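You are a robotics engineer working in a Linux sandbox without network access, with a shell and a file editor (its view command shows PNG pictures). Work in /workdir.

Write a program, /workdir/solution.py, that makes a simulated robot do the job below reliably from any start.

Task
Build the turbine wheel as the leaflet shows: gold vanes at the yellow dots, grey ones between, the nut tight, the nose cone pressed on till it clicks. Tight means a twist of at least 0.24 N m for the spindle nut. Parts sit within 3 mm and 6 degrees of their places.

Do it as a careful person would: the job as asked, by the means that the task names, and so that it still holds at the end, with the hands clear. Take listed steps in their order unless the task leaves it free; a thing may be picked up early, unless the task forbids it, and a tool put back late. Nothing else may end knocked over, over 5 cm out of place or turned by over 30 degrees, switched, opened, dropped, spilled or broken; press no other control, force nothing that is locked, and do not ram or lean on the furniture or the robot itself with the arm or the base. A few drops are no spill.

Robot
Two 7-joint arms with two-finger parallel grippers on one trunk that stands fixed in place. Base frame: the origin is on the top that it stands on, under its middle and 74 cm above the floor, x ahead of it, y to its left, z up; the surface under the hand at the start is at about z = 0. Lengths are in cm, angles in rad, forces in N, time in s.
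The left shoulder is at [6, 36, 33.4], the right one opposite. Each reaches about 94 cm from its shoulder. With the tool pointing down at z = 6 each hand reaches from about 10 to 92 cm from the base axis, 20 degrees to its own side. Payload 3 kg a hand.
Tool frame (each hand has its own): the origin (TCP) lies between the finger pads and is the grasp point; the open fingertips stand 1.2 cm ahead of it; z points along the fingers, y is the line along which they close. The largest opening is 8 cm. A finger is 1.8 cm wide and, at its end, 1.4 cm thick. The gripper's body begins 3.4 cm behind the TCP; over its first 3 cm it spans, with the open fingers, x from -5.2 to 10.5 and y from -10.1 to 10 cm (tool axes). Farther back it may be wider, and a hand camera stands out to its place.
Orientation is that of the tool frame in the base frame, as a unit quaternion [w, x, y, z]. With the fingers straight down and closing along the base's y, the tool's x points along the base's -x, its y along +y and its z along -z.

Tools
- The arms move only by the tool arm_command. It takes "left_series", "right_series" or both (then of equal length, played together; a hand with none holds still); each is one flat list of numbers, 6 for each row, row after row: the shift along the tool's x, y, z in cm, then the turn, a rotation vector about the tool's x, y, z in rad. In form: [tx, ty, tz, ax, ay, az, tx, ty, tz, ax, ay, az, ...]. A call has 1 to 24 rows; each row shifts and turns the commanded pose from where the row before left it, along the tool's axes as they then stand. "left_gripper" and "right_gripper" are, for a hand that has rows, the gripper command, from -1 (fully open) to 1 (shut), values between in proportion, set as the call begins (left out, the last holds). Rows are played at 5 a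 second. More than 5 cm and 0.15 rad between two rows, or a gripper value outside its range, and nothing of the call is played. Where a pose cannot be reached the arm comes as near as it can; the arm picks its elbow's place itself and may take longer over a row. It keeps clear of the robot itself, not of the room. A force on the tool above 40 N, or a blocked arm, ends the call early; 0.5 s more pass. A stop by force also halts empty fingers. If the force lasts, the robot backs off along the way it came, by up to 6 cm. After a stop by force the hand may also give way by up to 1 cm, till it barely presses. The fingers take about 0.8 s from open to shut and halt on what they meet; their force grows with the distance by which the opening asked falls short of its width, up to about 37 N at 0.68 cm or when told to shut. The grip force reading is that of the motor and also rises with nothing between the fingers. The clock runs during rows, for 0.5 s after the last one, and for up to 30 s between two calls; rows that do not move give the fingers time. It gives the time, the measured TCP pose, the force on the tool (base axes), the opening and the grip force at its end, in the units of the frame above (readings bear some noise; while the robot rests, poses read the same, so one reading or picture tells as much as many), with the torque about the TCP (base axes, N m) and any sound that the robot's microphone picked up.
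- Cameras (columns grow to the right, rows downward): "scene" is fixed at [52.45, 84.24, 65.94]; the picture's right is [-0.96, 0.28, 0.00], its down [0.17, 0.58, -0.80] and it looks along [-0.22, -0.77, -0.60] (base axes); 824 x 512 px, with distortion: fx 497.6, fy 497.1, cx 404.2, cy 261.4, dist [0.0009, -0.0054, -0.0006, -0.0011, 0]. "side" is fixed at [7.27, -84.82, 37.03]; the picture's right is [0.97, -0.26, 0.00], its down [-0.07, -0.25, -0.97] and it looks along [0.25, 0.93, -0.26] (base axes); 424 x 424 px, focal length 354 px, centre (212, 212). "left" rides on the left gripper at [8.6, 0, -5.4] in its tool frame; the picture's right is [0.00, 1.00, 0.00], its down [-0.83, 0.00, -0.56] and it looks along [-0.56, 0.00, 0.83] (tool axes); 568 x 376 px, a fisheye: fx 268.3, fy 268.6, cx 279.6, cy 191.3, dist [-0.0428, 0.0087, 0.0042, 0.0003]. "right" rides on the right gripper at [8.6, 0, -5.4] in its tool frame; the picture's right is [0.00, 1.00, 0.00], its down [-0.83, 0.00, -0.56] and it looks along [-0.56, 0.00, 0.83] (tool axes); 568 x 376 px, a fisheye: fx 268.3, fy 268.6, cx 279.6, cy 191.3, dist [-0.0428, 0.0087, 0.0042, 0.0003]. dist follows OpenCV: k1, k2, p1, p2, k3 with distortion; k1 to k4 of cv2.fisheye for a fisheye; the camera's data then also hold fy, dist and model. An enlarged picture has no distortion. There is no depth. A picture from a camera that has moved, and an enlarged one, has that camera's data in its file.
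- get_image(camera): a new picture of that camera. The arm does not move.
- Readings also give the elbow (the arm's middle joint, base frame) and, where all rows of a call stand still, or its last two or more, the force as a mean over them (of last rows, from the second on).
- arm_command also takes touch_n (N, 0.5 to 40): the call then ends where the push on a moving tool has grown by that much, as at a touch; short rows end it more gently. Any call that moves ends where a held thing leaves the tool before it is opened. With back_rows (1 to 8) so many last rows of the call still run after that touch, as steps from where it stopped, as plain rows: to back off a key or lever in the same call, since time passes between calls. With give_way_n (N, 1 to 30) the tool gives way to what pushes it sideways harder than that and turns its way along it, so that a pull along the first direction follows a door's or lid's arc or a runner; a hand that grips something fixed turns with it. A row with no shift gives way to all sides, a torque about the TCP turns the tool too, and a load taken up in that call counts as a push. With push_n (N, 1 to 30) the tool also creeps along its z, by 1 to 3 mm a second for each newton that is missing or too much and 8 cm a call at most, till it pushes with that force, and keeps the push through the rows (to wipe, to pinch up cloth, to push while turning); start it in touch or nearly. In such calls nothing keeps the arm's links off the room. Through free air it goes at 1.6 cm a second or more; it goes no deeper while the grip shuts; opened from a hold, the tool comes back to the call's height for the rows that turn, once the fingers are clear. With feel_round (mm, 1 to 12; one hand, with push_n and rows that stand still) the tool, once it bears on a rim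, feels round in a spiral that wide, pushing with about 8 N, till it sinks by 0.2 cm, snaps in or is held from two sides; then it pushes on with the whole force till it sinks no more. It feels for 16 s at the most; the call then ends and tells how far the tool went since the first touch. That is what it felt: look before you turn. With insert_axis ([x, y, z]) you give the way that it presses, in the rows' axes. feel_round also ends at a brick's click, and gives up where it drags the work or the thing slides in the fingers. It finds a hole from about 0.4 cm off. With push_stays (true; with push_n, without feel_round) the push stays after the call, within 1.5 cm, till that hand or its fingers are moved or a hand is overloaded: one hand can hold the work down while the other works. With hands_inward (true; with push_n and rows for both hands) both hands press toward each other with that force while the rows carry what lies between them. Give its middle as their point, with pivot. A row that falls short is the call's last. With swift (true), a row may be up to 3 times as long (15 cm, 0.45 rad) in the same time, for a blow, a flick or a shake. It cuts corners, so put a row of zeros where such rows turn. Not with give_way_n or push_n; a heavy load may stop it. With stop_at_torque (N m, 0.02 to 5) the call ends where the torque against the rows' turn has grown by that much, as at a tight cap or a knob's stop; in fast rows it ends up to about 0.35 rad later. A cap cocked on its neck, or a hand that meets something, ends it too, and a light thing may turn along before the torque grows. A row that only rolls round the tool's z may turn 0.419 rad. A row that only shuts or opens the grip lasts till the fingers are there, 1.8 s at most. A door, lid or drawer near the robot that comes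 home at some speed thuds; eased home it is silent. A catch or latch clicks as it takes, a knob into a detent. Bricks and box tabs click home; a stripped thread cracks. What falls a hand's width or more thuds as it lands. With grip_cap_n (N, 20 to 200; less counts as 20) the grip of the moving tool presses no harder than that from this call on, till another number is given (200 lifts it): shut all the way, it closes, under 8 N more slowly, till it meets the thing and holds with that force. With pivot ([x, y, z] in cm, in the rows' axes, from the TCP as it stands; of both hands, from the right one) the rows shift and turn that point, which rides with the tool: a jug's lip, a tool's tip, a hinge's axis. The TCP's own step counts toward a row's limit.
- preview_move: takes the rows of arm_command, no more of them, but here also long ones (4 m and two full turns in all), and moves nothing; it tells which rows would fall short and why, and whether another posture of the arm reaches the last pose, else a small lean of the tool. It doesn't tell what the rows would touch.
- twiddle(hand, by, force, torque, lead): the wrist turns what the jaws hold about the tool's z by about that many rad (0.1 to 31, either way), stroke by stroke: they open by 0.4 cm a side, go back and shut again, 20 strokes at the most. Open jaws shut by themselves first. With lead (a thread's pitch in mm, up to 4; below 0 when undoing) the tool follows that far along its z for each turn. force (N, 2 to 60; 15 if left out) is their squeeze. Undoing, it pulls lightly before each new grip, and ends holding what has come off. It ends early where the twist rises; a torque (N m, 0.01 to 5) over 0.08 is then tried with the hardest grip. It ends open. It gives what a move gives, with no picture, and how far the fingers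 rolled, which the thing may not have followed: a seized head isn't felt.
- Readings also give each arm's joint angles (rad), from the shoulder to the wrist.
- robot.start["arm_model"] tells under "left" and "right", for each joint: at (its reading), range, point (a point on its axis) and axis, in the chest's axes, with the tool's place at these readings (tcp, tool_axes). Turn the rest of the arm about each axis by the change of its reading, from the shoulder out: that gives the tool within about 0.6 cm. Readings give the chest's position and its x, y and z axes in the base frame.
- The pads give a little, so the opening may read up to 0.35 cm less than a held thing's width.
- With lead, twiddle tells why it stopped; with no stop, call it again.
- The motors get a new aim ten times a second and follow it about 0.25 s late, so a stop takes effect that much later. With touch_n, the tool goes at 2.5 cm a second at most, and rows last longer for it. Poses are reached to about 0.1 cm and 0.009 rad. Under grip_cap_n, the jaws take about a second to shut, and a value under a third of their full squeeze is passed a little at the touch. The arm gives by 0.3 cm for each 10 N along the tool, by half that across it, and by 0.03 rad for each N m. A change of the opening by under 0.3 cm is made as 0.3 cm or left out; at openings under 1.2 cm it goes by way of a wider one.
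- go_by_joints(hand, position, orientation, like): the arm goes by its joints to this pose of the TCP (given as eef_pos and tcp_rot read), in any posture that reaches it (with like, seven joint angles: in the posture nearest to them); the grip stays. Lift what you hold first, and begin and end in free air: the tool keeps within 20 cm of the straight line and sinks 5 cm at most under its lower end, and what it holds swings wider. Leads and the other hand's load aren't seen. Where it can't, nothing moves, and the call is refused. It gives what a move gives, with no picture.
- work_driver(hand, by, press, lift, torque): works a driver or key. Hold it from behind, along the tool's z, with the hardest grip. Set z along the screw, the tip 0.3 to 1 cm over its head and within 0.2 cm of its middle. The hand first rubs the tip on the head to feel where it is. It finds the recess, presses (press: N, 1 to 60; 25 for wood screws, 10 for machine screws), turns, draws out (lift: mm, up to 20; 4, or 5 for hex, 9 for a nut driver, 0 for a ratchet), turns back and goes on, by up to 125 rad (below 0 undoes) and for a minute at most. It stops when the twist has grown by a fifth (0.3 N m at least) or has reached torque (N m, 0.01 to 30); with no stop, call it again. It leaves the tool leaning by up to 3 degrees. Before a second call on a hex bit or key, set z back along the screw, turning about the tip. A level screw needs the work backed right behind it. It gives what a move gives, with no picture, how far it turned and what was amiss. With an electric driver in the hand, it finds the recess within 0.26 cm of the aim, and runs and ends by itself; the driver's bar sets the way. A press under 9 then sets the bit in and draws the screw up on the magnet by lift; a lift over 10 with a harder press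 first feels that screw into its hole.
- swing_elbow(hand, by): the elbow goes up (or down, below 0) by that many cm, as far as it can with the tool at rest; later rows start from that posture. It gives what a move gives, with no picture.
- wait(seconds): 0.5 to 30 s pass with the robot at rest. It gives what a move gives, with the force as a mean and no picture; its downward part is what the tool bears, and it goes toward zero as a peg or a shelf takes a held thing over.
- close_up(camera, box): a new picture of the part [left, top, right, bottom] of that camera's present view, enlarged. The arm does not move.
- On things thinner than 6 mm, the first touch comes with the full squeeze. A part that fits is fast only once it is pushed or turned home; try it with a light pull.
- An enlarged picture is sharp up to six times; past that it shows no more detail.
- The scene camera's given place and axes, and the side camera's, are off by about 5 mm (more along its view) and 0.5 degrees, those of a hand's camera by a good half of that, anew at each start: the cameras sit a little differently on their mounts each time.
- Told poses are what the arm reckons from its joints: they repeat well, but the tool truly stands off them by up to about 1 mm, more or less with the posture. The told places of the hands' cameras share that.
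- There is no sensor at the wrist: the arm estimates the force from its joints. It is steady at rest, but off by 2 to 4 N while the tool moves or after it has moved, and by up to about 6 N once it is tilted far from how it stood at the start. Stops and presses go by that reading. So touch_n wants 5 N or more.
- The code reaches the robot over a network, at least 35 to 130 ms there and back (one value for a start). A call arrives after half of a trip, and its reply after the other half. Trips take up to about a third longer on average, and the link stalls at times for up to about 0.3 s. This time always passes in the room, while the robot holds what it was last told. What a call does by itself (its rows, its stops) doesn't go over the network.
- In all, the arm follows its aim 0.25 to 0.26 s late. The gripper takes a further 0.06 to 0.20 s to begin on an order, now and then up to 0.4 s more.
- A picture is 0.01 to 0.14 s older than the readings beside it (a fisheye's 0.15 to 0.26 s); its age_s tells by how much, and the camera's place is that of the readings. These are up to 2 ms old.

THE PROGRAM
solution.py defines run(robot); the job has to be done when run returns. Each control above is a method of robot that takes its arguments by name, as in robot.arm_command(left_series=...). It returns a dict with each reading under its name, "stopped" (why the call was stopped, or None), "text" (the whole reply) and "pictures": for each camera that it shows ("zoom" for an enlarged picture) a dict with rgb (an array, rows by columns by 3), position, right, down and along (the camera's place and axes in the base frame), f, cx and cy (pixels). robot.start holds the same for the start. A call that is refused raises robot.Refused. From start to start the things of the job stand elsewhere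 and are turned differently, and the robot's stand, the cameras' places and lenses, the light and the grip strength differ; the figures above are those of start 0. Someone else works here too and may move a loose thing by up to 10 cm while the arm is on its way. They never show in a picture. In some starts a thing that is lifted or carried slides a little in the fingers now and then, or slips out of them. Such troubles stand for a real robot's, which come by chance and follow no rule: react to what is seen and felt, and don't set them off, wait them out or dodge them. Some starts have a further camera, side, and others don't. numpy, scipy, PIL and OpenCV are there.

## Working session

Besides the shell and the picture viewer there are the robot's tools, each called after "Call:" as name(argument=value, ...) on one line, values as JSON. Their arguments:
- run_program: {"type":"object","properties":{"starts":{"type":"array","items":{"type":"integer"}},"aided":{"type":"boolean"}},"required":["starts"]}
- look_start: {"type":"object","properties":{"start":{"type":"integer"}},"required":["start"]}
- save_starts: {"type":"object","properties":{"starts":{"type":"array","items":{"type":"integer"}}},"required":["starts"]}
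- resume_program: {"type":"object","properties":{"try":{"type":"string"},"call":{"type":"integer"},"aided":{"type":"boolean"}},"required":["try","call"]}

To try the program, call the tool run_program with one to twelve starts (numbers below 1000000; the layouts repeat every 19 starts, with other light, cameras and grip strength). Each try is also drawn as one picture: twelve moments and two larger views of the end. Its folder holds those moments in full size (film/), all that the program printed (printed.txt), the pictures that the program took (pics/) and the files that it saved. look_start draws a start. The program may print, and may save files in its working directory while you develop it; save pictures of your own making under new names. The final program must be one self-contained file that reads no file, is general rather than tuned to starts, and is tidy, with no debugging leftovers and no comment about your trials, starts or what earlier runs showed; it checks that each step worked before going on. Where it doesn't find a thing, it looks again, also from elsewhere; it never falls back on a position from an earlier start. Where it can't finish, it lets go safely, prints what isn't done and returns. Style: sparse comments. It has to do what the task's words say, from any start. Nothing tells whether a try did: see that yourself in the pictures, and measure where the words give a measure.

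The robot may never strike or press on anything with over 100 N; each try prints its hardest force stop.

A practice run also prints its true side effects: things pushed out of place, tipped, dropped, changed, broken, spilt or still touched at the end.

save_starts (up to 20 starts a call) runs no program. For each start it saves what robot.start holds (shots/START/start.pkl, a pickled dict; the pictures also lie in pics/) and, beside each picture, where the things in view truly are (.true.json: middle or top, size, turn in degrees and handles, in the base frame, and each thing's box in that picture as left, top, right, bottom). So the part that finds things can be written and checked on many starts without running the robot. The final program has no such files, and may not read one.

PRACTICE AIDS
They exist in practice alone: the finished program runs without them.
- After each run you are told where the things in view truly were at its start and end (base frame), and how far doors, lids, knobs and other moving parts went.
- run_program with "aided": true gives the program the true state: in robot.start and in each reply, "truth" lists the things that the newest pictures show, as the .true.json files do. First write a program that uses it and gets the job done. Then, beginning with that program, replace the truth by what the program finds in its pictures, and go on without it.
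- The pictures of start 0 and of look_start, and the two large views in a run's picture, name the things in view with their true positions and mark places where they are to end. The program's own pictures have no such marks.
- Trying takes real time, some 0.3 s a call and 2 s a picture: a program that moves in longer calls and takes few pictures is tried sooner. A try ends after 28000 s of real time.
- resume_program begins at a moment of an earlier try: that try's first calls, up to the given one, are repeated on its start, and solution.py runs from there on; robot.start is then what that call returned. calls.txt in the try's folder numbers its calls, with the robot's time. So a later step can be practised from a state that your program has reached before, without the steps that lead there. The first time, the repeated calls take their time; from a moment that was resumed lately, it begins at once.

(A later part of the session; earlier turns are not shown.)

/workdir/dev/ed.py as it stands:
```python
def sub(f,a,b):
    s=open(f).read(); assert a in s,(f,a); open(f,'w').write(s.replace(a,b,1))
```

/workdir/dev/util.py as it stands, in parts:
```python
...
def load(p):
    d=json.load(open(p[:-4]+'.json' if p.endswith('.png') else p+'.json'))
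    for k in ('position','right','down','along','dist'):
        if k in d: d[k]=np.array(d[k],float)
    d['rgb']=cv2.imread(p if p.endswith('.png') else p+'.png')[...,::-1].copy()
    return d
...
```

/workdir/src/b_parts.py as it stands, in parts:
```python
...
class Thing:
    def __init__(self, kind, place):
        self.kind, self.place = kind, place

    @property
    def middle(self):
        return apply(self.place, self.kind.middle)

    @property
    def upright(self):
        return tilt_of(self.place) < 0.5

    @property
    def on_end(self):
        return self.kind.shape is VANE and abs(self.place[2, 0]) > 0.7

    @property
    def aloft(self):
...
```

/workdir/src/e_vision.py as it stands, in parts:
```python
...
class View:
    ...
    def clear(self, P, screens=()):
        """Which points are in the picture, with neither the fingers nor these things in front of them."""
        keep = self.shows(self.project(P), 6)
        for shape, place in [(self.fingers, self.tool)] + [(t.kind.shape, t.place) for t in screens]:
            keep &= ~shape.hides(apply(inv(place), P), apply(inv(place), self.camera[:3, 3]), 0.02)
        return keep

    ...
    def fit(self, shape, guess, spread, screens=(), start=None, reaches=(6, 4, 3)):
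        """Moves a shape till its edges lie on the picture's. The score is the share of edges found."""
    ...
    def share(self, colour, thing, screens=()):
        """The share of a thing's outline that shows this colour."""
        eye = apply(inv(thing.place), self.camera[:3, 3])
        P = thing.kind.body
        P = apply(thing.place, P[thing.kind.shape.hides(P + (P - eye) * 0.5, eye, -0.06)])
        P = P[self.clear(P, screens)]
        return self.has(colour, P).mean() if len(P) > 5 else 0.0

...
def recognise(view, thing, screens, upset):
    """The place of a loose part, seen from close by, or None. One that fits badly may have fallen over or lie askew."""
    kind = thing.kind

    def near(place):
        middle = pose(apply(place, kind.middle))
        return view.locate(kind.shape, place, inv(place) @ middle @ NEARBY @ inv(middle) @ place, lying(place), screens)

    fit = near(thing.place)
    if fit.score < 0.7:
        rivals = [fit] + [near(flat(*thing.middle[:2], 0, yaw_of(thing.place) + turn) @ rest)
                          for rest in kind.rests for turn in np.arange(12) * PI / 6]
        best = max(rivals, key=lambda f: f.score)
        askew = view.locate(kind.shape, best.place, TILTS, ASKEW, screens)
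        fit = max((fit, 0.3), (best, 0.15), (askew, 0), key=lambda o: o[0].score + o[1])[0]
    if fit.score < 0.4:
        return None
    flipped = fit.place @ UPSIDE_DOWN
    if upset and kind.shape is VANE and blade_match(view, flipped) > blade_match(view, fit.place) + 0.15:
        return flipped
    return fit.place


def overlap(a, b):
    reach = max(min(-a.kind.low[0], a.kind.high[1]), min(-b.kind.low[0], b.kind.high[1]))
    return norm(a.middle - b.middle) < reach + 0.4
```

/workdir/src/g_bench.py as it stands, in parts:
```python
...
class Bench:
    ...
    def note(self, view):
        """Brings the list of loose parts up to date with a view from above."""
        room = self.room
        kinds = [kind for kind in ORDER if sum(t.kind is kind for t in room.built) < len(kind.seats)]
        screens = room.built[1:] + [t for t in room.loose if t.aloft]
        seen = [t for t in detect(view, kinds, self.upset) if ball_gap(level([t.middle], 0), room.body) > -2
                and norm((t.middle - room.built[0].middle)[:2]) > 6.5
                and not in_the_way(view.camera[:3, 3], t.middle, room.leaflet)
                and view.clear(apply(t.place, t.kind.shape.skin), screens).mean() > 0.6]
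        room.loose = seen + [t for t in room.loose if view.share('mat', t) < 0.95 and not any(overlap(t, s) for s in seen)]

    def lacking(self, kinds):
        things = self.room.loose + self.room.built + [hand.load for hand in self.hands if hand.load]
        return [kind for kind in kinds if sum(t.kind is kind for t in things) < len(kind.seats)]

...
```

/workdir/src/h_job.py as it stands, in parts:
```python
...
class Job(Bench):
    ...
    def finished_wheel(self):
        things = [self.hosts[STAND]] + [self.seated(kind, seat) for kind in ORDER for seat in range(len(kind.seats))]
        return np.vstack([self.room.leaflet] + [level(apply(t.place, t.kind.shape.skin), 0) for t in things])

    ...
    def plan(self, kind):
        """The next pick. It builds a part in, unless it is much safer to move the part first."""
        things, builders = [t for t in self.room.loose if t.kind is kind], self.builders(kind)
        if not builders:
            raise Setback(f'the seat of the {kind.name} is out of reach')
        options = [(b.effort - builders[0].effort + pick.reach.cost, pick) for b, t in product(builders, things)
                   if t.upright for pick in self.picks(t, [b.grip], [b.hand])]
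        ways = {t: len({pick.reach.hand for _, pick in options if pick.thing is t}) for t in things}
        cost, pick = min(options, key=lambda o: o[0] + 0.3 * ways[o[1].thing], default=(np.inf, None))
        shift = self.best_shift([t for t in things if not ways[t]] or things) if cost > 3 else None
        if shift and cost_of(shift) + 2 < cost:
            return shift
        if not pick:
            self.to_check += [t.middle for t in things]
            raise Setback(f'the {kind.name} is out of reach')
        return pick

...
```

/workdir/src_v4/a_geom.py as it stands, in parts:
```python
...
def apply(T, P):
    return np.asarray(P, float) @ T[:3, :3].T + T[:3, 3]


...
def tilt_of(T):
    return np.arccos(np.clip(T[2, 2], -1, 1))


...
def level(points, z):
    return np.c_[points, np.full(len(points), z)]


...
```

```bash
cd /workdir; cat src/f_hand.py; cat src/d_space.py; cat dev/mk.sh dev/rep.py dev/resume.py dev/ed.py
```

```text
class Setback(Exception):
    """A step did not work; it can be tried again."""


Reach = namedtuple('Reach', 'cost hand posture park goal')
ROLLS = np.arange(-3.6, 2.06, 0.025)
PARKS = [np.array([turn - out, -0.4, -turn, 2.25, -0.35 * np.sin(turn), 1.0, -0.8])
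         for out in (1.25, 1.7) for turn in (0.0, 0.5, -0.5, 1.0, -1.0, 1.5)]
WIDE, FINE, ROOMY = 1.5, 0.25, 4.0


class Hand:
    """One arm with its gripper and camera."""

    def __init__(self, name, robot):
        self.name, self.robot = name, robot
        self.arm = Arm(name, robot.start)
        self.room = self.other = self.load = self.grip = self.mat_tint = None
        self.mount = MOUNT
        self.park, self.last, self.failed, self.heard = None, None, [], ''
        self.random = np.random.default_rng(0)
        self.read(robot.start)
        self.aim, self.settled = self.tool, True

    def read(self, reply):
        w, x, y, z = reply[self.name + '_tcp_rot']
        self.tool = pose(reply[self.name + '_eef_pos'], Rotation.from_quat([x, y, z, w]).as_rotvec())
        self.q = np.array(reply[self.name + '_joint angles'])
        self.opening = reply[self.name + '_opening']
        self.force, self.twist = np.array(reply[self.name + '_force']), reply[self.name + '_ft_torque'][2]

    def call(self, control, **arguments):
        reply = getattr(self.robot, control)(**arguments)
        self.read(reply)
        self.settled = control == 'wait'
        self.heard += str(reply.get('heard') or '')
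        return reply

    def rows(self, goal, step, turn=0.13):
        shift, rotation = goal[:3, 3] - self.aim[:3, 3], turn_of(inv(self.aim) @ goal)
        n = int(np.clip(np.ceil(max(norm(shift) / step, norm(rotation) / turn) - 1e-6), 1, 24))
        rows = [np.r_[(self.aim @ pose(turn=rotation * i / n))[:3, :3].T @ shift, rotation] / n for i in range(n)]
        return {self.name + '_series': np.ravel(rows).tolist()}

    def can_slide(self, goal):
        return 'every row is in reach' in self.robot.preview_move(**self.rows(goal, 2))['text']

    def slide(self, goal, step=3.0, turn=0.13, **options):
        """A straight move. Rows count from the commanded pose, which is kept in aim."""
        start = self.aim
        reply = self.call('arm_command', **self.rows(goal, step, turn), **options)
        self.aim = goal
        if "on the row's line" in (reply['stopped'] or ''):
            line = goal[:3, 3] - start[:3, 3]
            s = np.clip((self.tool[:3, 3] - start[:3, 3]) @ line / max(line @ line, 1e-9), 0, 1)
            self.aim = pose(start[:3, 3] + s * line, turn_of(start @ pose(turn=s * turn_of(inv(start) @ goal))))
        elif reply['stopped']:
            self.aim = self.tool
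        return reply

    def steer(self, goal, **options):
        if not self.can_slide(goal):
            raise Setback(f'the {self.name} arm cannot go on from this posture')
        return self.slide(goal, **options)

    def jaws(self, width):
        """Opens to this width; 0 grips with the full force."""
        reply = self.call('arm_command', **{self.name + '_series': [0] * 6, self.name + '_gripper': 1 - min(width, 8) / 4})
        if reply['stopped']:
            self.aim = self.tool
        return reply

    def look(self, point, radius):
        """An enlarged picture of the ball of this radius round a point."""
        if not self.settled:
            self.call('wait', seconds=0.5)
        x, y, z = apply(inv(self.tool @ self.mount), point)
        centre = FISHEYE_CENTRE + FISHEYE_F * np.arctan2(np.hypot(x, y), z) * np.array([x, y]) / max(np.hypot(x, y), 1e-6)
        half = np.clip(FISHEYE_F * np.arctan2(radius, norm([x, y, z])), 48, 140)
        centre = np.clip(centre, half, np.array([568, 376]) - half)
        box = np.r_[centre - half, centre + half].round().astype(int).tolist()
        return View(self.robot.close_up(camera=self.name, box=box)['pictures']['zoom'], self)

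    def other_balls(self, park):
        return self.other.arm.balls(park) + [0, 0, 0, 2]

    def reach(self, path, boxes, scenery, hover_boxes=None):
        """The best posture at the first pose of a straight path, and a place for the other arm; or None."""
        path, room = np.array(path), self.room
        high = self.arm.postures(path[0], ROLLS)
        low = self.arm.postures(path[-1], ROLLS) if len(path) > 1 else high
        body_gap = box_gap(path, boxes, room.body, ROOMY)
        if not len(high) or not len(low) or body_gap < 0 or room.hand_gap(path, boxes, scenery) < FINE:
            return None
        if room.hand_gap(path[0], boxes if hover_boxes is None else hover_boxes, scenery) < WIDE:
            return None
        jump = cdist(high, low, 'chebyshev')
        pairs = np.stack([high, low[jump.argmin(1)]], 1)
        cost = self.arm.strain(pairs).mean(1) + 0.5 * jump.min(1) + 0.05 * np.abs(high - self.q).sum(1)
        usable = (jump.min(1) < 0.8) & (self.arm.slack(pairs).min(1) > 0.06)
        pairs, cost = pairs[usable], cost[usable] + 0.25 * (ROOMY - body_gap)
        link_gap = room.link_gap(self.arm, pairs).min(1) if len(pairs) else np.zeros(0)
        if not (link_gap > 0).any():
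            return None
        cost = np.where(link_gap > 0, cost + 0.2 * np.maximum(ROOMY - link_gap, 0), np.inf)
        failures = [(np.exp(-(offset(f.goal, path[-1])[:3] ** 2).sum() / 16 - norm(f.goal[:3, 2] - path[-1, :3, 2]) ** 2 / 0.05), f)
                    for f in self.failed]
        cost += sum(like * (0.4 + 1.5 * (np.abs(pairs[:, 0] - f.posture).max(1) < 0.3)) for like, f in failures)
        links, best = self.arm.balls(pairs)[:, :, :13], None
        for park in sorted(PARKS, key=lambda p: p is not self.other.park):
            others = self.other_balls(park)
            gap = np.minimum(ball_gap(links, others).min(1), box_gap(path, boxes, others, 8))
            total = np.where(gap > 0.5, cost, np.inf) + 0.2 * (park is not self.other.park) + 0.2 * np.maximum(8 - gap, 0)
            total += sum(0.15 * like for like, f in failures if f.park is park)
            if total.min() < (best.cost if best else np.inf):
                best = Reach(total.min(), self, pairs[total.argmin(), 0], park, path[-1])
            if best and best.cost <= cost.min() + 0.2:
                break
        return best

    def vantage(self, point, distance, pitches, yaws):
        """The best posture from which the camera has a free view of a point."""
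        boxes, scenery, found = hand_boxes(8, self.load), self.room.scenery(), []
        for pitch, yaw in product(pitches, yaws):
            T = downward(yaw, pitch)
            eye = point - distance * apply(T, SIGHT)
            T[:3, 3] = eye - apply(T, MOUNT[:3, 3])
            if not in_the_way(eye, point, np.vstack([self.room.body - [0, 0, 0, 1.5], self.room.leaflet])):
                found.append(self.reach([T], boxes, scenery))
        return min(filter(None, found), key=lambda r: r.cost, default=None)

    def route(self, goal, barred):
        """Postures that lead to the goal by straight lines in joint space, clear of everything."""
        room, arm = self.room, self.arm
        boxes, scenery, others = hand_boxes(self.opening, self.load), room.scenery(), self.other_balls(self.other.q)
        nodes = [self.q, goal]

        @cache
        def gaps(i, j):
            a, b = nodes[i], nodes[j]
            q = np.linspace(a, b, 2 + int(np.abs(b - a) @ [25, 25, 25, 25, 15, 15, 5]))
            T = arm.tool(q)
            return np.array([room.link_gap(arm, q).min(), ball_gap(arm.balls(q)[:, :13], others).min(),
                             box_gap(T, boxes, np.vstack([room.body, others]), ROOMY), room.hand_gap(T, boxes, scenery) - WIDE])

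        def clear(i, j, margin):
            need = np.min([[margin, margin, margin, 0]] + [gaps(k, k) for k in (i, j) if k < 2], 0) - 0.1
            return (gaps(i, j) > need).all() and not any(np.allclose([nodes[i], nodes[j]], edge, atol=0.02) for edge in barred)

        for stage, margin in enumerate((3, 3, 3, 2, 1, 0, 0, 0, 0, 0)):
            weights = cdist(nodes, nodes, 'chebyshev') + 0.3 * cdist(nodes, nodes, 'cityblock') + 0.3
            while (before := shortest_path(weights, indices=0, return_predecessors=True)[1])[1] >= 0:
                chain = [1]
                while chain[0]:
                    chain.insert(0, before[chain[0]])
                blocked = next((edge for edge in zip(chain, chain[1:]) if not clear(*edge, margin)), None)
                if not blocked:
                    return [nodes[i] for i in chain[1:]]
                weights[blocked] = np.inf
            for s, height in product((0, 0.5, 1), (room.floor + 21, room.floor + 31)):
                q = self.q + s * (goal - self.q) + self.random.normal(0, 0.1 * stage, 7)
                T = pose([*self.random.normal(0, 2 * stage, 2), 0]) @ arm.tool(q)
                T[2, 3] = max(T[2, 3], height)
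                options = arm.postures(T, ROLLS)
                options = options[arm.slack(options) > 0.1]
                if len(options):
                    nodes.append(options[norm(options - q).argmin()])
        raise Setback(f'no free way for the {self.name} arm')

    def hop(self, q):
        """Goes along a straight line in joint space: by halves if it is long or refused, the last bit by a slide."""
        tcp = self.arm.tool(np.linspace(self.q, q, 9))[:, :3, 3]
        if norm(tcp - np.linspace(tcp[0], tcp[-1], 9)).max() > 14 or tcp[:, 2].min() < tcp[[0, -1], 2].min() - 3.5:
            self.hop((self.q + q) / 2)
        T = self.arm.tool(q)
        x, y, z, w = Rotation.from_matrix(T[:3, :3]).as_quat()
        try:
            reply = self.call('go_by_joints', hand=self.name, position=T[:3, 3].tolist(),
                              orientation=[w, x, y, z], like=q.tolist())
            self.aim = self.tool if reply['stopped'] else T
        except self.robot.Refused:
            if norm(offset(self.tool, T) * np.repeat([1, 16], 3)) > 10:
                self.hop((self.q + q) / 2)
                return self.hop(q)
            if not self.can_slide(T):
                raise
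            reply = self.slide(T)
        if reply['stopped']:
            raise Setback(reply['stopped'])

    def travel(self, goal):
        self.park, barred = None, []
        for _ in range(3):
            for q in self.route(goal, barred):
                try:
                    self.hop(q)
                except self.robot.Refused:
                    barred.append([self.q, q])
                    break
            else:
                return
        raise Setback(f'the robot finds no way for the {self.name} arm')

    def go_park(self, park):
        if park is not self.park:
            self.travel(park)
            self.park = park

    def go(self, reach):
        self.last, self.other.last = reach, None
        self.other.go_park(reach.park)
        self.travel(reach.posture)

    def note_failure(self):
        """Makes the last way taken, and ways like it, less attractive."""
        self.failed += [self.last] if self.last else []
        self.last = None


def finger_boxes(opening):
    """Boxes (x0, y0, z0, x1, y1, z1) round the fingers, in the tool frame."""
    one = np.array([[-0.95, 0, -0.6, 0.95, 1.45, 1.2], [-1, 0.4, -1.3, 1, 2, -0.1], [-1.1, 0.9, -3.4, 1.1, 2.7, -1]])
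    one[:, [1, 4]] += opening / 2
    return np.vstack([one, one[:, [0, 4, 2, 3, 1, 5]] * [1, -1, 1, 1, -1, 1]])


HAND_BOXES = np.array([[-1.7, -10.4, -5, 1.7, 10.4, -3.4], [-3, -10.4, -11, 3, 10.4, -5],
                       [-5.3, -1.8, -8.3, -2.5, 1.8, -4.6], [6.9, -1.4, -8.6, 10.8, 1.4, -4.6],
                       [2.5, -0.9, -10, 7, 0.9, -6.5], [-4.5, -9.2, -17, 4.5, 4.5, -11]])
CORNERS = np.array(list(product((0, 3), (1, 4), (2, 5))))


def hand_boxes(opening, load=None):
    """Boxes round the whole hand, and round what it holds (a Thing placed in the tool frame)."""
    boxes = [finger_boxes(opening), HAND_BOXES]
    if load:
        skin = apply(load.place, load.kind.shape.skin)
        boxes.append(np.r_[skin.min(0), skin.max(0)])
    return np.vstack(boxes)


def box_gap(T, boxes, balls, far=3.0):
    """Least gap, up to far, between the boxes at any of the tool poses T and the balls."""
    T = T.reshape(-1, 4, 4)
    balls = balls[cdist(balls[:, :3], T[:, :3, 3]).min(1) < 24 + balls[:, 3]]
    local = (balls[:, :3] - T[:, None, :3, 3]) @ T[:, :3, :3]
    pad = balls[:, 3:] + far
    near = ((local > boxes[:, :3].min(0) - pad) & (local < boxes[:, 3:].max(0) + pad)).all(-1)
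    p = local[near][:, None]
    d = np.maximum(boxes[:, :3] - p, p - boxes[:, 3:])
    gaps = (norm(np.maximum(d, 0)) + np.minimum(d.max(-1), 0)).min(1) - balls[np.nonzero(near)[1], 3]
    return gaps.min(initial=far)


def ball_gap(sets, balls):
    """Least gap between each set of balls and the other balls."""
    own = sets.reshape(-1, 4)
    gaps = (cdist(own[:, :3], balls[:, :3]) - balls[:, 3]).min(1, initial=99) - own[:, 3]
    return gaps.reshape(sets.shape[:-1]).min(-1)


def comes_free(thing, shifts, balls):
    """Whether a thing clears the balls at all these shifts, or at least gets no nearer to them than it is now."""
    skin = level(apply(thing.place, thing.kind.shape.skin), 0)
    balls = balls[norm(balls[:, :3] - thing.middle - shifts.mean(0)) < thing.kind.radius + 9]
    return ball_gap(skin + level(shifts, 0)[:, None], balls).min() > min(ball_gap(skin, balls), 0.7) - 0.2


def in_the_way(a, b, balls):
    s = np.clip((balls[:, :3] - a) @ (b - a) / norm(b - a) ** 2, 0, 1)
    return (norm(a + np.outer(s, b - a) - balls[:, :3]) < balls[:, 3]).any()


class Room:
    """What is known to stand where. The balls round the robot's body include the gap that it keeps from itself."""
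    LEAFLET = (42, 16, 26)
    MAST = ([[0, 0, 2.5, 5]] + [[x, 0, 9.5, 3.2] for x in np.arange(-10, 5.1, 2.5)]
            + [[2.7 - 0.22 * z, 0, z, 2.5] for z in np.arange(13, 90, 3)])
    COLUMN = [[-8, 0, 2, 11], [0, 0, 0, 10.5], [0, 0, 6.5, 10.5], [0, 0, 14, 8], [0, 0, 20, 8], [0, 0, 27, 8],
              [0, 0, 33.4, 8]]

    def __init__(self, shoulders):
        self.body = np.vstack([self.MAST] + [np.add(self.COLUMN, [x, y, 0, 0]) for x, y, _ in shoulders])
        self.built, self.loose = [], []
        self.leaflet = np.zeros((0, 4))
        self.floor, self.wall = self.LEAFLET[2], 64.0

    def set_leaflet(self, foot):
        """foot: the middle of its lower edge, x pointing the way it leans."""
        width, lean, height = self.LEAFLET
        sheet = [[0.8 + s * lean, y, s * height] for s in np.linspace(0, 1, 16) for y in np.linspace(-width / 2, width / 2, 22)]
        self.leaflet = level(apply(foot, sheet), 1.5)
        self.floor, self.wall = 0.0, foot[0, 3] + lean + 2

    def scenery(self, without=None):
        skins = [apply(t.place, t.kind.shape.skin) for t in self.built + self.loose if t is not without]
        return np.vstack([self.leaflet] + [level(skin, 0.0) for skin in skins])

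    def hand_gap(self, T, boxes, scenery):
        """The hand's gap from the table, the wall and the things on the table."""
        T = T.reshape(-1, 4, 4)
        corners = boxes[:, CORNERS].reshape(-1, 3) @ T[:, :3, :3].transpose(0, 2, 1) + T[:, None, :3, 3]
        scenery = scenery[scenery[:, 2] + scenery[:, 3] > corners[..., 2].min() - 3]
        return min(corners[..., 2].min() - self.floor + 0.15, self.wall - corners[..., 0].max(), box_gap(T, boxes, scenery))

    def link_gap(self, arm, q):
        """For each posture, the gap that the links keep beyond what they need."""
        balls = arm.balls(q)
        links = balls[..., 4:13, :]
        wheel = [[*t.middle[:2], 11, 2.6] if t.kind is STAND else [*t.middle, t.kind.radius] for t in self.built]
        tall = np.vstack([self.leaflet[::3], *wheel])
        own = norm(balls[..., :4, None, :3] - balls[..., None, 9:, :3]) - balls[..., :4, None, 3] - balls[..., None, 9:, 3]
        return np.min([ball_gap(links, self.body), ball_gap(links, tall) - 2.5, own.min((-1, -2)) - 1,
                       (links[..., 2] - links[..., 3]).min(-1) - self.floor - 3,
                       self.wall - (links[..., 0] + links[..., 3]).max(-1)], 0)
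#!/bin/bash
cd /workdir; cat src/*.py "$@" > solution.py; python3 -c "import ast;ast.parse(open('solution.py').read())"
# rep.py RUNPREFIX: short report of traced runs
import glob,re,sys
for d in sorted(glob.glob(f'/workdir/runs/{sys.argv[1]}_*')):
    L=open(d+'/trace.txt').read().splitlines(); t=0; ev=[]; tw=[]; mode=''; last=None; cpu=0
    for l in L:
        m=re.match(r'\s+t=(\d+)',l)
        if m: t=int(m[1])
        if l.startswith('=='):
            mode=l.split()[1]; cpu=l.split()[-1]
        if 'SETBACK' in l: ev.append(f'{t}:{l[11:70]}')
        elif 'DROPPED' in l or 'ASTRAY' in l: ev.append(f'{t}:{l}')
        elif 'REFUSED' in l: ev.append('R')
        elif 'STOP' in l and 'changed by as much' not in l and 'rose to' not in l: ev.append(f'{t}:{mode} STOP {l.split("STOP")[1][1:40]}')
        if 'HEARD' in l and 'thud' not in l: ev.append(f'{t}:{mode} HEARD{l.split("HEARD")[1][:25]} {re.search(r"F\[.*?\]",l)[0]}')
        if mode=='screw_nut' and m:
            M=float(re.search(r' M([-\d.]+)',l)[1])
            if 'gripper' in l and "': 1.0" not in l and last is not None: tw.append(round(last-M,2))
            last=M
    print(d.split('/')[-1],f't={t} cpu={cpu} shifts={sum(l.startswith("== set_aside") for l in L)} refused={ev.count("R")} twists',tw[1:])
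    for e in ev:
        if e!='R': print('    ',e)
# resume.py run time [extra.py] -> writes solution.py that goes on from that saved state; prints the call number
import sys,pickle,base64,subprocess
import os; CHECK=os.environ.get('CHECK','[]')
run,t=sys.argv[1],float(sys.argv[2])
S=pickle.load(open(f'/workdir/runs/{run}/states.pkl','rb')); k=min(S,key=lambda x:abs(x-t))
calls=[l.split() for l in open(f'/workdir/runs/{run}/calls.txt') if l.split()[0].isdigit()]
n=[c for c in calls if float(c[1])<=k+0.11 and c[3] not in('preview_move','close_up')][-1]
open('/tmp/res.py','w').write(f'''
import base64
_STATE=base64.b64decode({base64.b64encode(S[k])!r})
_J=Job
def Job(robot):
    global Job
    Job=_J
    job=_undump(_STATE,robot)
    for h in job.hands: h.read(robot.start); h.settled=False
    _J.survey=lambda s: None; job.to_check+=[np.array(p) for p in {CHECK}]
    return job
''')
subprocess.run(['/workdir/dev/mk.sh','dev/trace.py','/tmp/res.py']+sys.argv[3:]); print(k,n)
def sub(f,a,b):
    s=open(f).read(); assert a in s,(f,a); open(f,'w').write(s.replace(a,b,1))
```

```bash
cd /workdir; cp -r src src_v5; cat > /tmp/e.py <<'EOF'
import sys; sys.path.insert(0,'dev')
from ed import sub
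sub('src/g_bench.py','''        room.loose = seen + [t for t in room.loose if view.share('mat', t) < 0.95 and not any(overlap(t, s) for s in seen)]
''','''        gone = [t for t in room.loose if view.clear(t.skin).mean() > 0.8 and view.share('mat', t) > 0.95]
        room.loose = [t for t in room.loose if t not in gone and not any(overlap(t, s) for s in seen)]
        for thing in sorted(seen, key=lambda t: not t.upright):
            if thing.upright or self.lacking([thing.kind]):
                room.loose.append(thing)
''')
sub('src/g_bench.py','view.clear(apply(t.place, t.kind.shape.skin), screens).mean() > 0.6]','view.clear(t.skin, screens).mean() > 0.6]')
sub('src/b_parts.py','''    @property
    def upright(self):''','''    @property
    def skin(self):
        return apply(self.place, self.kind.shape.skin)

    @property
    def upright(self):''')
sub('src/e_vision.py','''    if fit.score < 0.4:
        return None''','''    if fit.score < (0.4 if tilt_of(fit.place) < 0.5 else 0.58):
        return None''')
sub('src/h_job.py','''            self.to_check += [t.middle for t in things]
''','''            self.to_check += [t.middle for t in things]
            self.room.loose = [t for t in self.room.loose if t.upright or t.aloft or t not in things]
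''')
sub('src/h_job.py','[level(apply(t.place, t.kind.shape.skin), 0) for t in things]','[level(t.skin, 0) for t in things]')
sub('src/d_space.py','''        skin = apply(load.place, load.kind.shape.skin)
        boxes.append(np.r_[skin.min(0), skin.max(0)])''','''        boxes.append(np.r_[load.skin.min(0), load.skin.max(0)])''')
sub('src/d_space.py','skin = level(apply(thing.place, thing.kind.shape.skin), 0)','skin = level(thing.skin, 0)')
sub('src/d_space.py','''        skins = [apply(t.place, t.kind.shape.skin) for t in self.built + self.loose if t is not without]
        return np.vstack([self.leaflet] + [level(skin, 0.0) for skin in skins])''','''        return np.vstack([self.leaflet] + [level(t.skin, 0) for t in self.built + self.loose if t is not without])''')
EOF
python3 /tmp/e.py; grep -n "shape.skin" src/*.py; cat src/a_geom.py src/c_arm.py; cat dev/plansim.py
```

```text
src/b_parts.py:96:        self.low, self.high = shape.skin.min(0), shape.skin.max(0)
src/b_parts.py:98:        self.radius = norm(shape.skin - self.middle).max()
src/b_parts.py:104:        return pose((*-apply(T, self.middle)[:2], -apply(T, self.shape.skin)[:, 2].min())) @ T
src/b_parts.py:161:        return apply(self.place, self.kind.shape.skin)
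src/b_parts.py:187:            skin = apply(inv(tool), kind.shape.skin)
src/h_job.py:249:        P = np.vstack([apply(hand.tool @ hand.load.place, kind.shape.skin) if hand.load else hand.tool[:3, 3],
src/h_job.py:382:            shown = max(v.clear(apply(place, kind.shape.skin), screens).mean() for v in views)
"""Builds the turbine wheel: sleeve, disc, gold vanes, grey vanes, cover, washer, nut, nose cone.

Lengths are in cm. A pose is a 4 x 4 matrix. All looking is done with the hand cameras, by
fitting the edges of a model of each part to enlarged pictures.
"""
from collections import Counter, namedtuple
from contextlib import suppress
from functools import cache
from itertools import product

import cv2
import numpy as np
from scipy.ndimage import binary_fill_holes
from scipy.optimize import least_squares
from scipy.sparse.csgraph import shortest_path
from scipy.spatial.distance import cdist
from scipy.spatial.transform import Rotation

PI = np.pi


def pose(p=(0, 0, 0), turn=(0, 0, 0)):
    T = np.eye(4)
    T[:3, :3] = Rotation.from_rotvec(turn).as_matrix()
    T[:3, 3] = p
    return T


def flat(x, y, z=0.0, yaw=0.0):
    return pose((x, y, z), (0, 0, yaw))


def downward(yaw, pitch=0.0):
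    """A tool that points down with its camera side toward yaw, that side lifted by pitch."""
    return flat(0, 0, 0, yaw) @ pose(turn=(PI, 0, 0)) @ pose(turn=(0, pitch, 0))


def inv(T):
    out = np.eye(4)
    out[:3, :3] = T[:3, :3].T
    out[:3, 3] = -T[:3, :3].T @ T[:3, 3]
    return out


def apply(T, P):
    return np.asarray(P, float) @ T[:3, :3].T + T[:3, 3]


def turn_of(T):
    return Rotation.from_matrix(T[:3, :3]).as_rotvec()


def turned(T):
    return pose(turn=turn_of(T))


def yaw_of(T):
    return np.arctan2(T[1, 0], T[0, 0])


def tilt_of(T):
    return np.arccos(np.clip(T[2, 2], -1, 1))


def lean_of(tool):
    return PI - tilt_of(tool)


def wrap(a, period=2 * PI):
    return (a + period / 2) % period - period / 2


def norm(v):
    return np.linalg.norm(v, axis=-1)


def raised(T, dz):
    return pose((0, 0, dz)) @ T


def at_height(T, z):
    return raised(T, z - T[2, 3])


def polygon(r, n, phase=0.0):
    a = phase + 2 * PI * np.arange(n) / n
    return np.c_[r * np.cos(a), r * np.sin(a)]


def level(points, z):
    return np.c_[points, np.full(len(points), z)]


def rectangle(x0, x1, y0, y1):
    return np.array([[x0, y0], [x1, y0], [x1, y1], [x0, y1]], float)


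def along(a, b, gap):
    """Points between a and b about gap apart, and the line's direction at each."""
    a, b = np.array(a, float), np.array(b, float)
    n = max(1, int(round(norm(b - a) / gap)) - 1)
    return a + np.outer((np.arange(n) + 1) / (n + 1), b - a), np.tile((b - a) / norm(b - a), (n, 1))


class Shape:
    """A part's visible edges as sample points, its solids, and points on its skin to keep clear of."""

    def __init__(self, gap):
        self.gap = gap
        self.points, self.tangents, self.skin = np.zeros((3, 0, 3))
        self.flanks, self.prisms, self.tubes = [], [], []

    def add(self, points, tangents):
        self.points = np.vstack([self.points, points])
        self.tangents = np.vstack([self.tangents, tangents])

    def line(self, a, b):
        self.add(*along(a, b, self.gap))

    def loop(self, corners, z):
        for a, b in zip(corners, np.roll(corners, -1, 0)):
            self.line([*a, z], [*b, z])

    def circle(self, r, z, centre=(0, 0)):
        c = polygon(1, max(12, int(2 * PI * r / self.gap)))
        self.add(level(r * c + centre, z), level(c[:, ::-1] * [-1, 1], 0))

    def prism(self, corners, z0, z1, edges=True):
        ahead = np.roll(corners, -1, 0)
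        n = (ahead - corners)[:, ::-1] * [1, -1] / norm(ahead - corners)[:, None]
        self.prisms.append((np.vstack([level(n, 0), [0, 0, 1], [0, 0, -1]]), np.r_[(n * corners).sum(1), z1, -z0]))
        rim = np.vstack([corners] + [along(a, b, 0.7)[0] for a, b in zip(corners, ahead) if norm(b - a) > 1])
        self.skin = np.vstack([self.skin] + [level(rim, z) for z in np.linspace(z0, z1, 2 + int(z1 - z0))])
        if edges:
            self.loop(corners, z0)
            self.loop(corners, z1)
            for c in corners:
                self.line([*c, z0], [*c, z1])

    def tube(self, bore, r, z0, z1, rims=(0, 1), top=None):
        """A turned solid of radius r, tapering to the radius top if that is given."""
        top = top or r
        self.tubes.append((bore, top, z0, z1))
        for radius, z in np.linspace((r, z0), (top, z1), 2 + int(z1 - z0)):
            self.skin = np.vstack([self.skin, level(polygon(radius, 3 + int(8 * radius)), z)])
        for i in rims:
            self.circle((r, top)[i], (z0, z1)[i])
        if z1 - z0 > 0.5:
            self.flanks.append((r, z0, top, z1))

    def hides(self, P, eye, margin=-0.004):
        """Which of the points P lie behind a solid, seen from eye (both in the part's frame)."""
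        D = eye - P
        t0 = 0.04 / norm(D)
        hidden = np.zeros(len(P), bool)
        with np.errstate(divide='ignore', invalid='ignore'):
            for A, b in self.prisms:
                slope, room = D @ A.T + 1e-12, b + margin - P @ A.T
                t = room / slope
                enter = np.maximum(np.where(slope < 0, t, -np.inf).max(1), t0)
                hidden |= enter < np.minimum(np.where(slope > 0, t, np.inf).min(1), 1)
            for bore, r, z0, z1 in self.tubes:
                ta, tb = (z0 - margin - P[:, 2]) / D[:, 2], (z1 + margin - P[:, 2]) / D[:, 2]
                lo, hi = np.maximum(np.minimum(ta, tb), t0), np.minimum(np.maximum(ta, tb), 1)
                mid = np.clip(-(P[:, :2] * D[:, :2]).sum(1) / ((D[:, :2] ** 2).sum(1) + 1e-12), lo, hi)
                near, first, last = (norm(P[:, :2] + t[:, None] * D[:, :2]) for t in (mid, lo, hi))
                hidden |= (lo < hi) & (near < r + margin) & (np.maximum(first, last) > bore - margin)
        return hidden

    def visible(self, eye):
        parts = [(self.points, self.tangents)]
        rho, phi = np.hypot(eye[0], eye[1]), np.arctan2(eye[1], eye[0])
        for r0, z0, r1, z1 in self.flanks:
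            c = (r0 + (r1 - r0) / (z1 - z0) * (eye[2] - z0)) / max(rho, 1e-6)
            for a in (phi + np.arccos(c), phi - np.arccos(c)) if abs(c) < 1 else ():
                u = np.array([np.cos(a), np.sin(a)])
                parts.append(along([*(r0 * u), z0], [*(r1 * u), z1], self.gap))
        P, T = np.vstack([p for p, _ in parts]), np.vstack([t for _, t in parts])
        keep = ~self.hides(P, eye)
        return P[keep], T[keep]


def signed_angle(a, b, axis):
    return np.arctan2((np.cross(a, b) * axis).sum(-1), (a * b).sum(-1))


def spun(v, axis, a):
    """v turned by a about an axis that is square to it."""
    return v * np.cos(a)[..., None] + np.cross(axis, v) * np.sin(a)[..., None]


class Arm:
    """Closed-form kinematics of one arm, in the joint angles that the robot reports."""
    UPPER, FORE, CRANK, WRIST, TOOL = 31.6, 38.4, 8.25, 8.8, 20.7

    def __init__(self, name, start):
        model = start['arm_model'][name]
        self.name = name
        self.shoulder = np.add(model['point'][0], start['chest position'])
        self.side = np.sign(self.shoulder[1])
        self.limits = np.array(model['range'])
        self.sign = np.array([-self.side, 1, -self.side, 1, -self.side, 1, -self.side])

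    def frames(self, q):
        """Tool pose, and the points and axes of the links, for any array of postures."""
        q = np.moveaxis(np.asarray(q, float) * self.sign, -1, 0)
        up = np.zeros(q.shape[1:] + (3,)) + [0, 0, 1]
        a2 = spun(np.array([0, 1.0, 0]), up, q[0])
        upper = spun(up, a2, q[1])
        a4 = spun(a2, upper, q[2])
        fore = spun(upper, a4, q[3])
        a6 = spun(a4, fore, q[4])
        z = spun(fore, a6, q[5])
        out = np.cross(z, a6)
        elbow = self.shoulder + self.UPPER * upper + self.CRANK * np.cross(a4, upper)
        wrist = elbow - self.CRANK * np.cross(a4, fore) + self.FORE * fore
        y = spun(a6, z, q[6])
        T = np.zeros(q.shape[1:] + (4, 4))
        T[..., :3, :] = np.stack([np.cross(y, z), y, z, wrist + self.WRIST * out + self.TOOL * z], -1)
        T[..., 3, 3] = 1
        return T, dict(a2=a2, upper=upper, a4=a4, elbow=elbow, fore=fore, wrist=wrist, a6=a6, out=out)

    def tool(self, q):
        return self.frames(q)[0]

    def postures(self, T, q7):
        """All postures within the joint limits that reach T with one of the wrist rolls q7."""
        q7 = np.tile(q7, 4)
        bend, flip = np.repeat([[1, -1, 1, -1], [1, 1, -1, -1]], len(q7) // 4, 1)
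        z, up = T[:3, 2], np.array([0, 0, 1.0])
        a6 = spun(T[:3, 1], z, -q7 * self.sign[6])
        out = np.cross(z, a6)
        w = T[:3, 3] - self.TOOL * z - self.WRIST * out - self.shoulder
        d = norm(w)
        la, lb = np.hypot(self.UPPER, self.CRANK), np.hypot(self.FORE, self.CRANK)
        ka, kb = np.arctan2(self.CRANK, self.UPPER), np.arctan2(self.CRANK, self.FORE)
        with np.errstate(invalid='ignore', divide='ignore'):
            q4 = PI + ka + kb - np.arccos((la ** 2 + lb ** 2 - d ** 2) / (2 * la * lb))
            lean = np.arccos((lb ** 2 + d ** 2 - la ** 2) / (2 * lb * d)) + kb
            wo, wz = (w * out).sum(1), w @ z
            phi = np.arctan2(wz, wo) + bend * np.arccos(d * np.cos(lean) / np.hypot(wo, wz))
            fore = out * np.cos(phi)[:, None] + z * np.sin(phi)[:, None]
            a4 = np.cross(w, fore)
            a4 /= norm(a4)[:, None]
            upper = spun(fore, a4, -q4)
            a2 = np.cross(up, upper) * flip[:, None]
            a2 /= norm(a2)[:, None]
            q = np.c_[np.arctan2(-a2[:, 0], a2[:, 1]), signed_angle(up, upper, a2), signed_angle(a2, a4, upper), q4,
                      signed_angle(a4, a6, fore), wrap(signed_angle(fore, z, a6) - 1.3) + 1.3, q7 * self.sign[6]]
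        q *= self.sign
        return q[self.slack(q) > 0]

    def slack(self, q):
        return np.minimum(q - self.limits[:, 0], self.limits[:, 1] - q).min(-1)

    def strain(self, q):
        """How unnatural a posture is, or how near a joint's end."""
        return np.abs(q) @ [0.15, 0, 0.5, 0, 0.3, 0, 0] + 6 * np.maximum(0.35 - self.slack(q), 0)

    def balls(self, q):
        """Balls (x, y, z, r) round the links: shoulder and upper arm, elbow, forearm and wrist, hand."""
        T, f = self.frames(q)
        x, y, z, tcp = np.moveaxis(T[..., :3, :], -1, 0)
        shoulder, elbow, wrist = self.shoulder, f['elbow'], f['wrist']
        centres = [shoulder + 7 * f['a2'], shoulder - 7 * f['a2'], shoulder + 11 * f['upper'],
                   shoulder + 21 * f['upper'], elbow + 5.5 * f['a4'], elbow - 5.5 * f['a4'],
                   wrist - 26 * f['fore'], wrist - 17 * f['fore'] + 4 * f['a6'], wrist - 9 * f['fore'] + 7 * f['a6'],
                   wrist + 7.5 * f['a6'], wrist, tcp - 22 * z, tcp - 15 * z,
                   tcp - 7 * z + 7 * y, tcp - 7 * z - 7 * y, tcp - 7 * z + 8 * x, tcp - 2 * z]
        radii = [6.2, 6.2, 6.2, 6.2, 6, 6, 6, 5, 4.5, 5.5, 5.5, 5.5, 5, 4, 4, 3, 4]
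        centres = np.stack(centres, -2)
        return np.concatenate([centres, np.broadcast_to(radii, centres.shape[:-1])[..., None]], -1)
exec(open('/workdir/dev/load.py').read())
import io,zlib
class Rob:
    class Refused(Exception): pass
    def __init__(s,n): s.start=pickle.load(open(f'/workdir/shots/{n}/start.pkl','rb'))
NAMES={'brass sleeve':SLEEVE,'turbine disc':DISC,'gold turbine vane':GOLD,'grey turbine vane':GREY,'cover plate':COVER,'thick washer':WASHER}
def hop(h,q): h.q=q; h.tool=h.aim=h.arm.tool(q)
Hand.hop=hop
class Sim(Job):
    out=''; n=0
    def look_again(s,spot): pass
    def survey(s): pass
    def take(s,pick):
        h=pick.reach.hand; h.opening=pick.grip.width+TAKE_GAP; h.go(pick.reach)
        h.load,h.grip=Thing(pick.thing.kind,inv(pick.grip.tool)),pick.grip; h.opening=pick.grip.width; s.room.loose.remove(pick.thing)
        b=any(pick.grip is g for g in pick.thing.kind.grips)
        s.n+=not b
        if pick.reach.cost>2.8: s.out+=f' [{"take" if b else "SHIFT"} {pick.thing.kind.name} {pick.thing.middle[:2].round(0)} {h.name[0]} lean {lean_of(pick.path[-1]):.2f} c{pick.reach.cost:.1f}]'
    def set_aside(s,h):
        thing,reach,path=s.way_aside(h); h.go(reach); h.load=None; s.room.loose.append(thing)
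    def fit_in(s,h):
        kind,put=h.load.kind,s.choose_put(h); h.go(put.reach); h.load=None
        if put.reach.cost>2.8 or lean_of(h.grip.tool)>0.3: s.out+=f' [put {kind.name} {h.name[0]} lean {lean_of(h.grip.tool):.1f} c{put.reach.cost:.1f}]'
        t=s.seated(kind,put.seat); s.room.built.append(t); s.taken[kind,put.seat]=t
def setup(n,yaw):
    job=Sim(Rob(n)); st=L[n]['stand']
    job.room.built.append(Thing(STAND,flat(*st,0,yaw)))
    job.room.loose=[Thing(NAMES[t['name']],flat(*t['centre'][:2],0,np.radians(t['yaw']))) for t in L[n]['things'] if t['name'] in NAMES]
    far=max(t.middle[0] for t in job.room.loose)
    job.room.set_leaflet(flat(max(far+7,st[0]+16),st[1],0,0)); job.mat[(job.cells[...,0]>5)&(job.cells[...,0]<far+6)&(abs(job.cells[...,1])<68)]=1
    job.hosts[STAND]=job.room.built[0]; job.hosts[DISC]=job.seated(DISC,0)
    for k in ORDER:
        for i in range(sum(t.kind is k for t in job.room.loose),len(k.seats)):
            job.room.loose.append(Thing(k,flat(*job.spare_spots(k,job.room.scenery())[10])))
    return job
if __name__=='__main__':
  for n in map(int,sys.argv[1:]):
    t0=time.process_time(); yaw=np.random.default_rng(n).uniform(0,1); job=setup(n,yaw)
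    try: job.build(); job.withdraw(); r='ok'
    except GiveUp as e: r='GIVEUP '+str(e)
    print(n,L[n]['stand'],r,round(time.process_time()-t0),'s',job.n,'shifts',job.out,[(t.kind.name,t.middle[:2].round(1).tolist()) for t in job.room.loose if r!='ok' and job.free_seats(t.kind) and t.kind is next(k for k in ORDER if job.free_seats(k))],flush=True)
```

```bash
cd /workdir; cat dev/trace.py; ls runs | tail -20; nproc
```

```text
import pickle,time,traceback
np.set_printoptions(precision=3,suppress=True,linewidth=200,legacy="1.25")
LOG=open('trace.txt','w'); VIEWS=[]; DEPTH=[0]
def log(*a): print(*a,file=LOG,flush=True)
def _wrap(cls,name,after=None,before=None):
    f=getattr(cls,name)
    def g(self,*a,**k):
        if before: before(self,*a,**k)
        r=f(self,*a,**k)
        if after: after(self,r,*a,**k)
        return r
    setattr(cls,name,g)
NC=[0]
def _call(h,r,control,**a):
    extra={k:v for k,v in a.items() if 'series' not in k and k not in('like','orientation','position','hand')}
    log(f"  t={r['time']:.0f} {h.name[0]} {control[:7]} {extra} -> {h.tool[:3,3]} F{h.force} M{h.twist} o={h.opening} g={r[h.name+'_finger_force']}",'STOP '+r['stopped'] if r['stopped'] else '','HEARD '+str(r.get('heard')) if r.get('heard') else '')
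_wrap(Hand,'call',_call)
_hc=Hand.call; NOW=[0]; HOPS=[]
def _hc2(h,control,**a):
    q0=h.q.copy()
    try:
        r=_hc(h,control,**a); NOW[0]=r['time']
        if control=='go_by_joints': HOPS.append((h.name,q0,np.array(a['like']),h.other.q.copy(),h.q.copy(),h.opening))
        return r
    except h.robot.Refused as e:
        if control=='go_by_joints': HOPS.append((h.name,q0,np.array(a['like']),h.other.q.copy(),None,h.opening))
        log('  REFUSED',h.name,control,e,'q',h.q,'to',np.array(a.get('like',0)),np.array(a.get('position',0))); raise
Hand.call=_hc2
import io,zlib
def _consts(robot): return [robot,STAND,*ORDER,*PARKS]+[g for k in ORDER for g in k.grips]
def _dump(job):
    ids={id(c):i for i,c in enumerate(_consts(job.hands[0].robot))}; cl={Job:'Job',Hand:'Hand',Arm:'Arm',Room:'Room',Thing:'Thing',Grip:'Grip',Reach:'Reach'}
    class P(pickle.Pickler):
        def persistent_id(s,o): return cl.get(o) if isinstance(o,type) else ids.get(id(o))
    b=io.BytesIO(); P(b).dump(job); return zlib.compress(b.getvalue())
def _undump(data,robot):
    class U(pickle.Unpickler):
        def persistent_load(s,i): return globals()[i] if isinstance(i,str) else _consts(robot)[i]
    return U(io.BytesIO(zlib.decompress(data))).load()
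STATES={}
def _save(job,*a):
    job.hands[0].robot.wait(seconds=0.5) if 0 else None
    STATES[NOW[0]]=_dump(job); log('## state',NOW[0])
_wrap(Job,'make_room',None,_save)
def _look(h,v,point,radius):
    v.n=len(VIEWS); v.rec=dict(hand=h.name,jpg=cv2.imencode('.png',v.rgb)[1],f=v.f,centre=v.centre,tool=v.tool,aim=h.aim,opening=v.opening,mount=h.mount,tint=h.mat_tint,fits=[],
        load=h.load and (h.load.kind.name,h.load.place.copy()),built=[(t.kind.name,t.place.copy()) for t in h.room.built])
    VIEWS.append(v.rec); log(f' view {v.n} f={v.f:.0f} tool-aim',offset(h.aim,v.tool))
_wrap(Hand,'look',_look)
_NAMES={id(k.shape):k.name for k in (STAND,)+ORDER}
def _in(*a,**k): DEPTH[0]+=1
def _fit(what):
    def g(v,r,shape,guess,*a,**k):
        DEPTH[0]-=1
        if DEPTH[0]==0:
            v.rec['fits'].append((what,_NAMES[id(shape)],guess.copy(),r.place.copy(),r.score)); log(f'   {what} {_NAMES[id(shape)]} score {r.score:.2f} off',offset(guess,r.place))
    return g
_wrap(View,'fit',_fit('fit'),_in); _wrap(View,'locate',_fit('locate'),_in)
_detect=detect
def detect(view,kinds,upset=()):
    DEPTH[0]+=1; r=_detect(view,kinds,upset); DEPTH[0]-=1
    log('   detect',view.n,[(t.kind.name,*t.middle[:2].round(1).tolist())+(() if t.upright else ('FALLEN',)) for t in r]); return r
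def _cs(h,goal):
    t=h.robot.preview_move(**h.rows(goal,2))['text']
    if 'every row is in reach' not in t: log('  PREVIEW',h.name,'q',h.q,'goal',goal[:3,3],t[:400])
    return 'every row is in reach' in t
Hand.can_slide=_cs
_wrap(Hand,'go',None,lambda h,r: log(f'  go {h.name} cost {r.cost:.2f} q',r.posture,'park',[i for i,p in enumerate(PARKS) if p is r.park]))
for _n in ('take','fit_in','set_aside','make_room','calibrate','inspect','screw_nut','press_cone','fetch','withdraw','seat_view','leave_vane'):
    if hasattr(Job,_n): _wrap(Job,_n,None,lambda s,*a,_n=_n,**k: log('==',_n,[getattr(x,'name',None) or (x.thing.kind.name,x.reach.hand.name,x.thing.middle[:2],round(lean_of(x.path[-1]),2),round(x.grip.width,2)) for x in a if hasattr(x,'name') or hasattr(x,'thing')],'cpu',round(time.process_time())))
_wrap(Bench,'survey',lambda s,r: log('stand',s.room.built[0].place[:2,3],np.degrees(yaw_of(s.room.built[0].place)),[offset(MOUNT,h.mount) for h in s.hands]))
_si=Setback.__init__
def _sb(self,*a): log('!! SETBACK',*a); _si(self,*a)
Setback.__init__=_sb
_run=run
def run(robot):
    try: _run(robot)
    except Exception: print(traceback.format_exc()[-1500:]); log(traceback.format_exc())
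    finally: pickle.dump(VIEWS,open('views.pkl','wb')); pickle.dump(STATES,open('states.pkl','wb')); pickle.dump(HOPS,open('hops.pkl','wb'))
_sa=Job.seen_astray
def _sa2(job,*a):
    DEPTH[0]+=1; r=_sa(job,*a); DEPTH[0]-=1; log('## ASTRAY',[(t.middle,round(tilt_of(t.place),2),round(yaw_of(t.place),2)) for t in r]); return r
Job.seen_astray=_sa2
038_start35
038_start36
038_start37
038_start38
038_start41
038_start42
039_start49
039_start51
039_start53
039_start54
039_start55
039_start56
039_start57
039_start58
039_start59
039_start60
039_start61
039_start64
040_start57
041_start57
2
```

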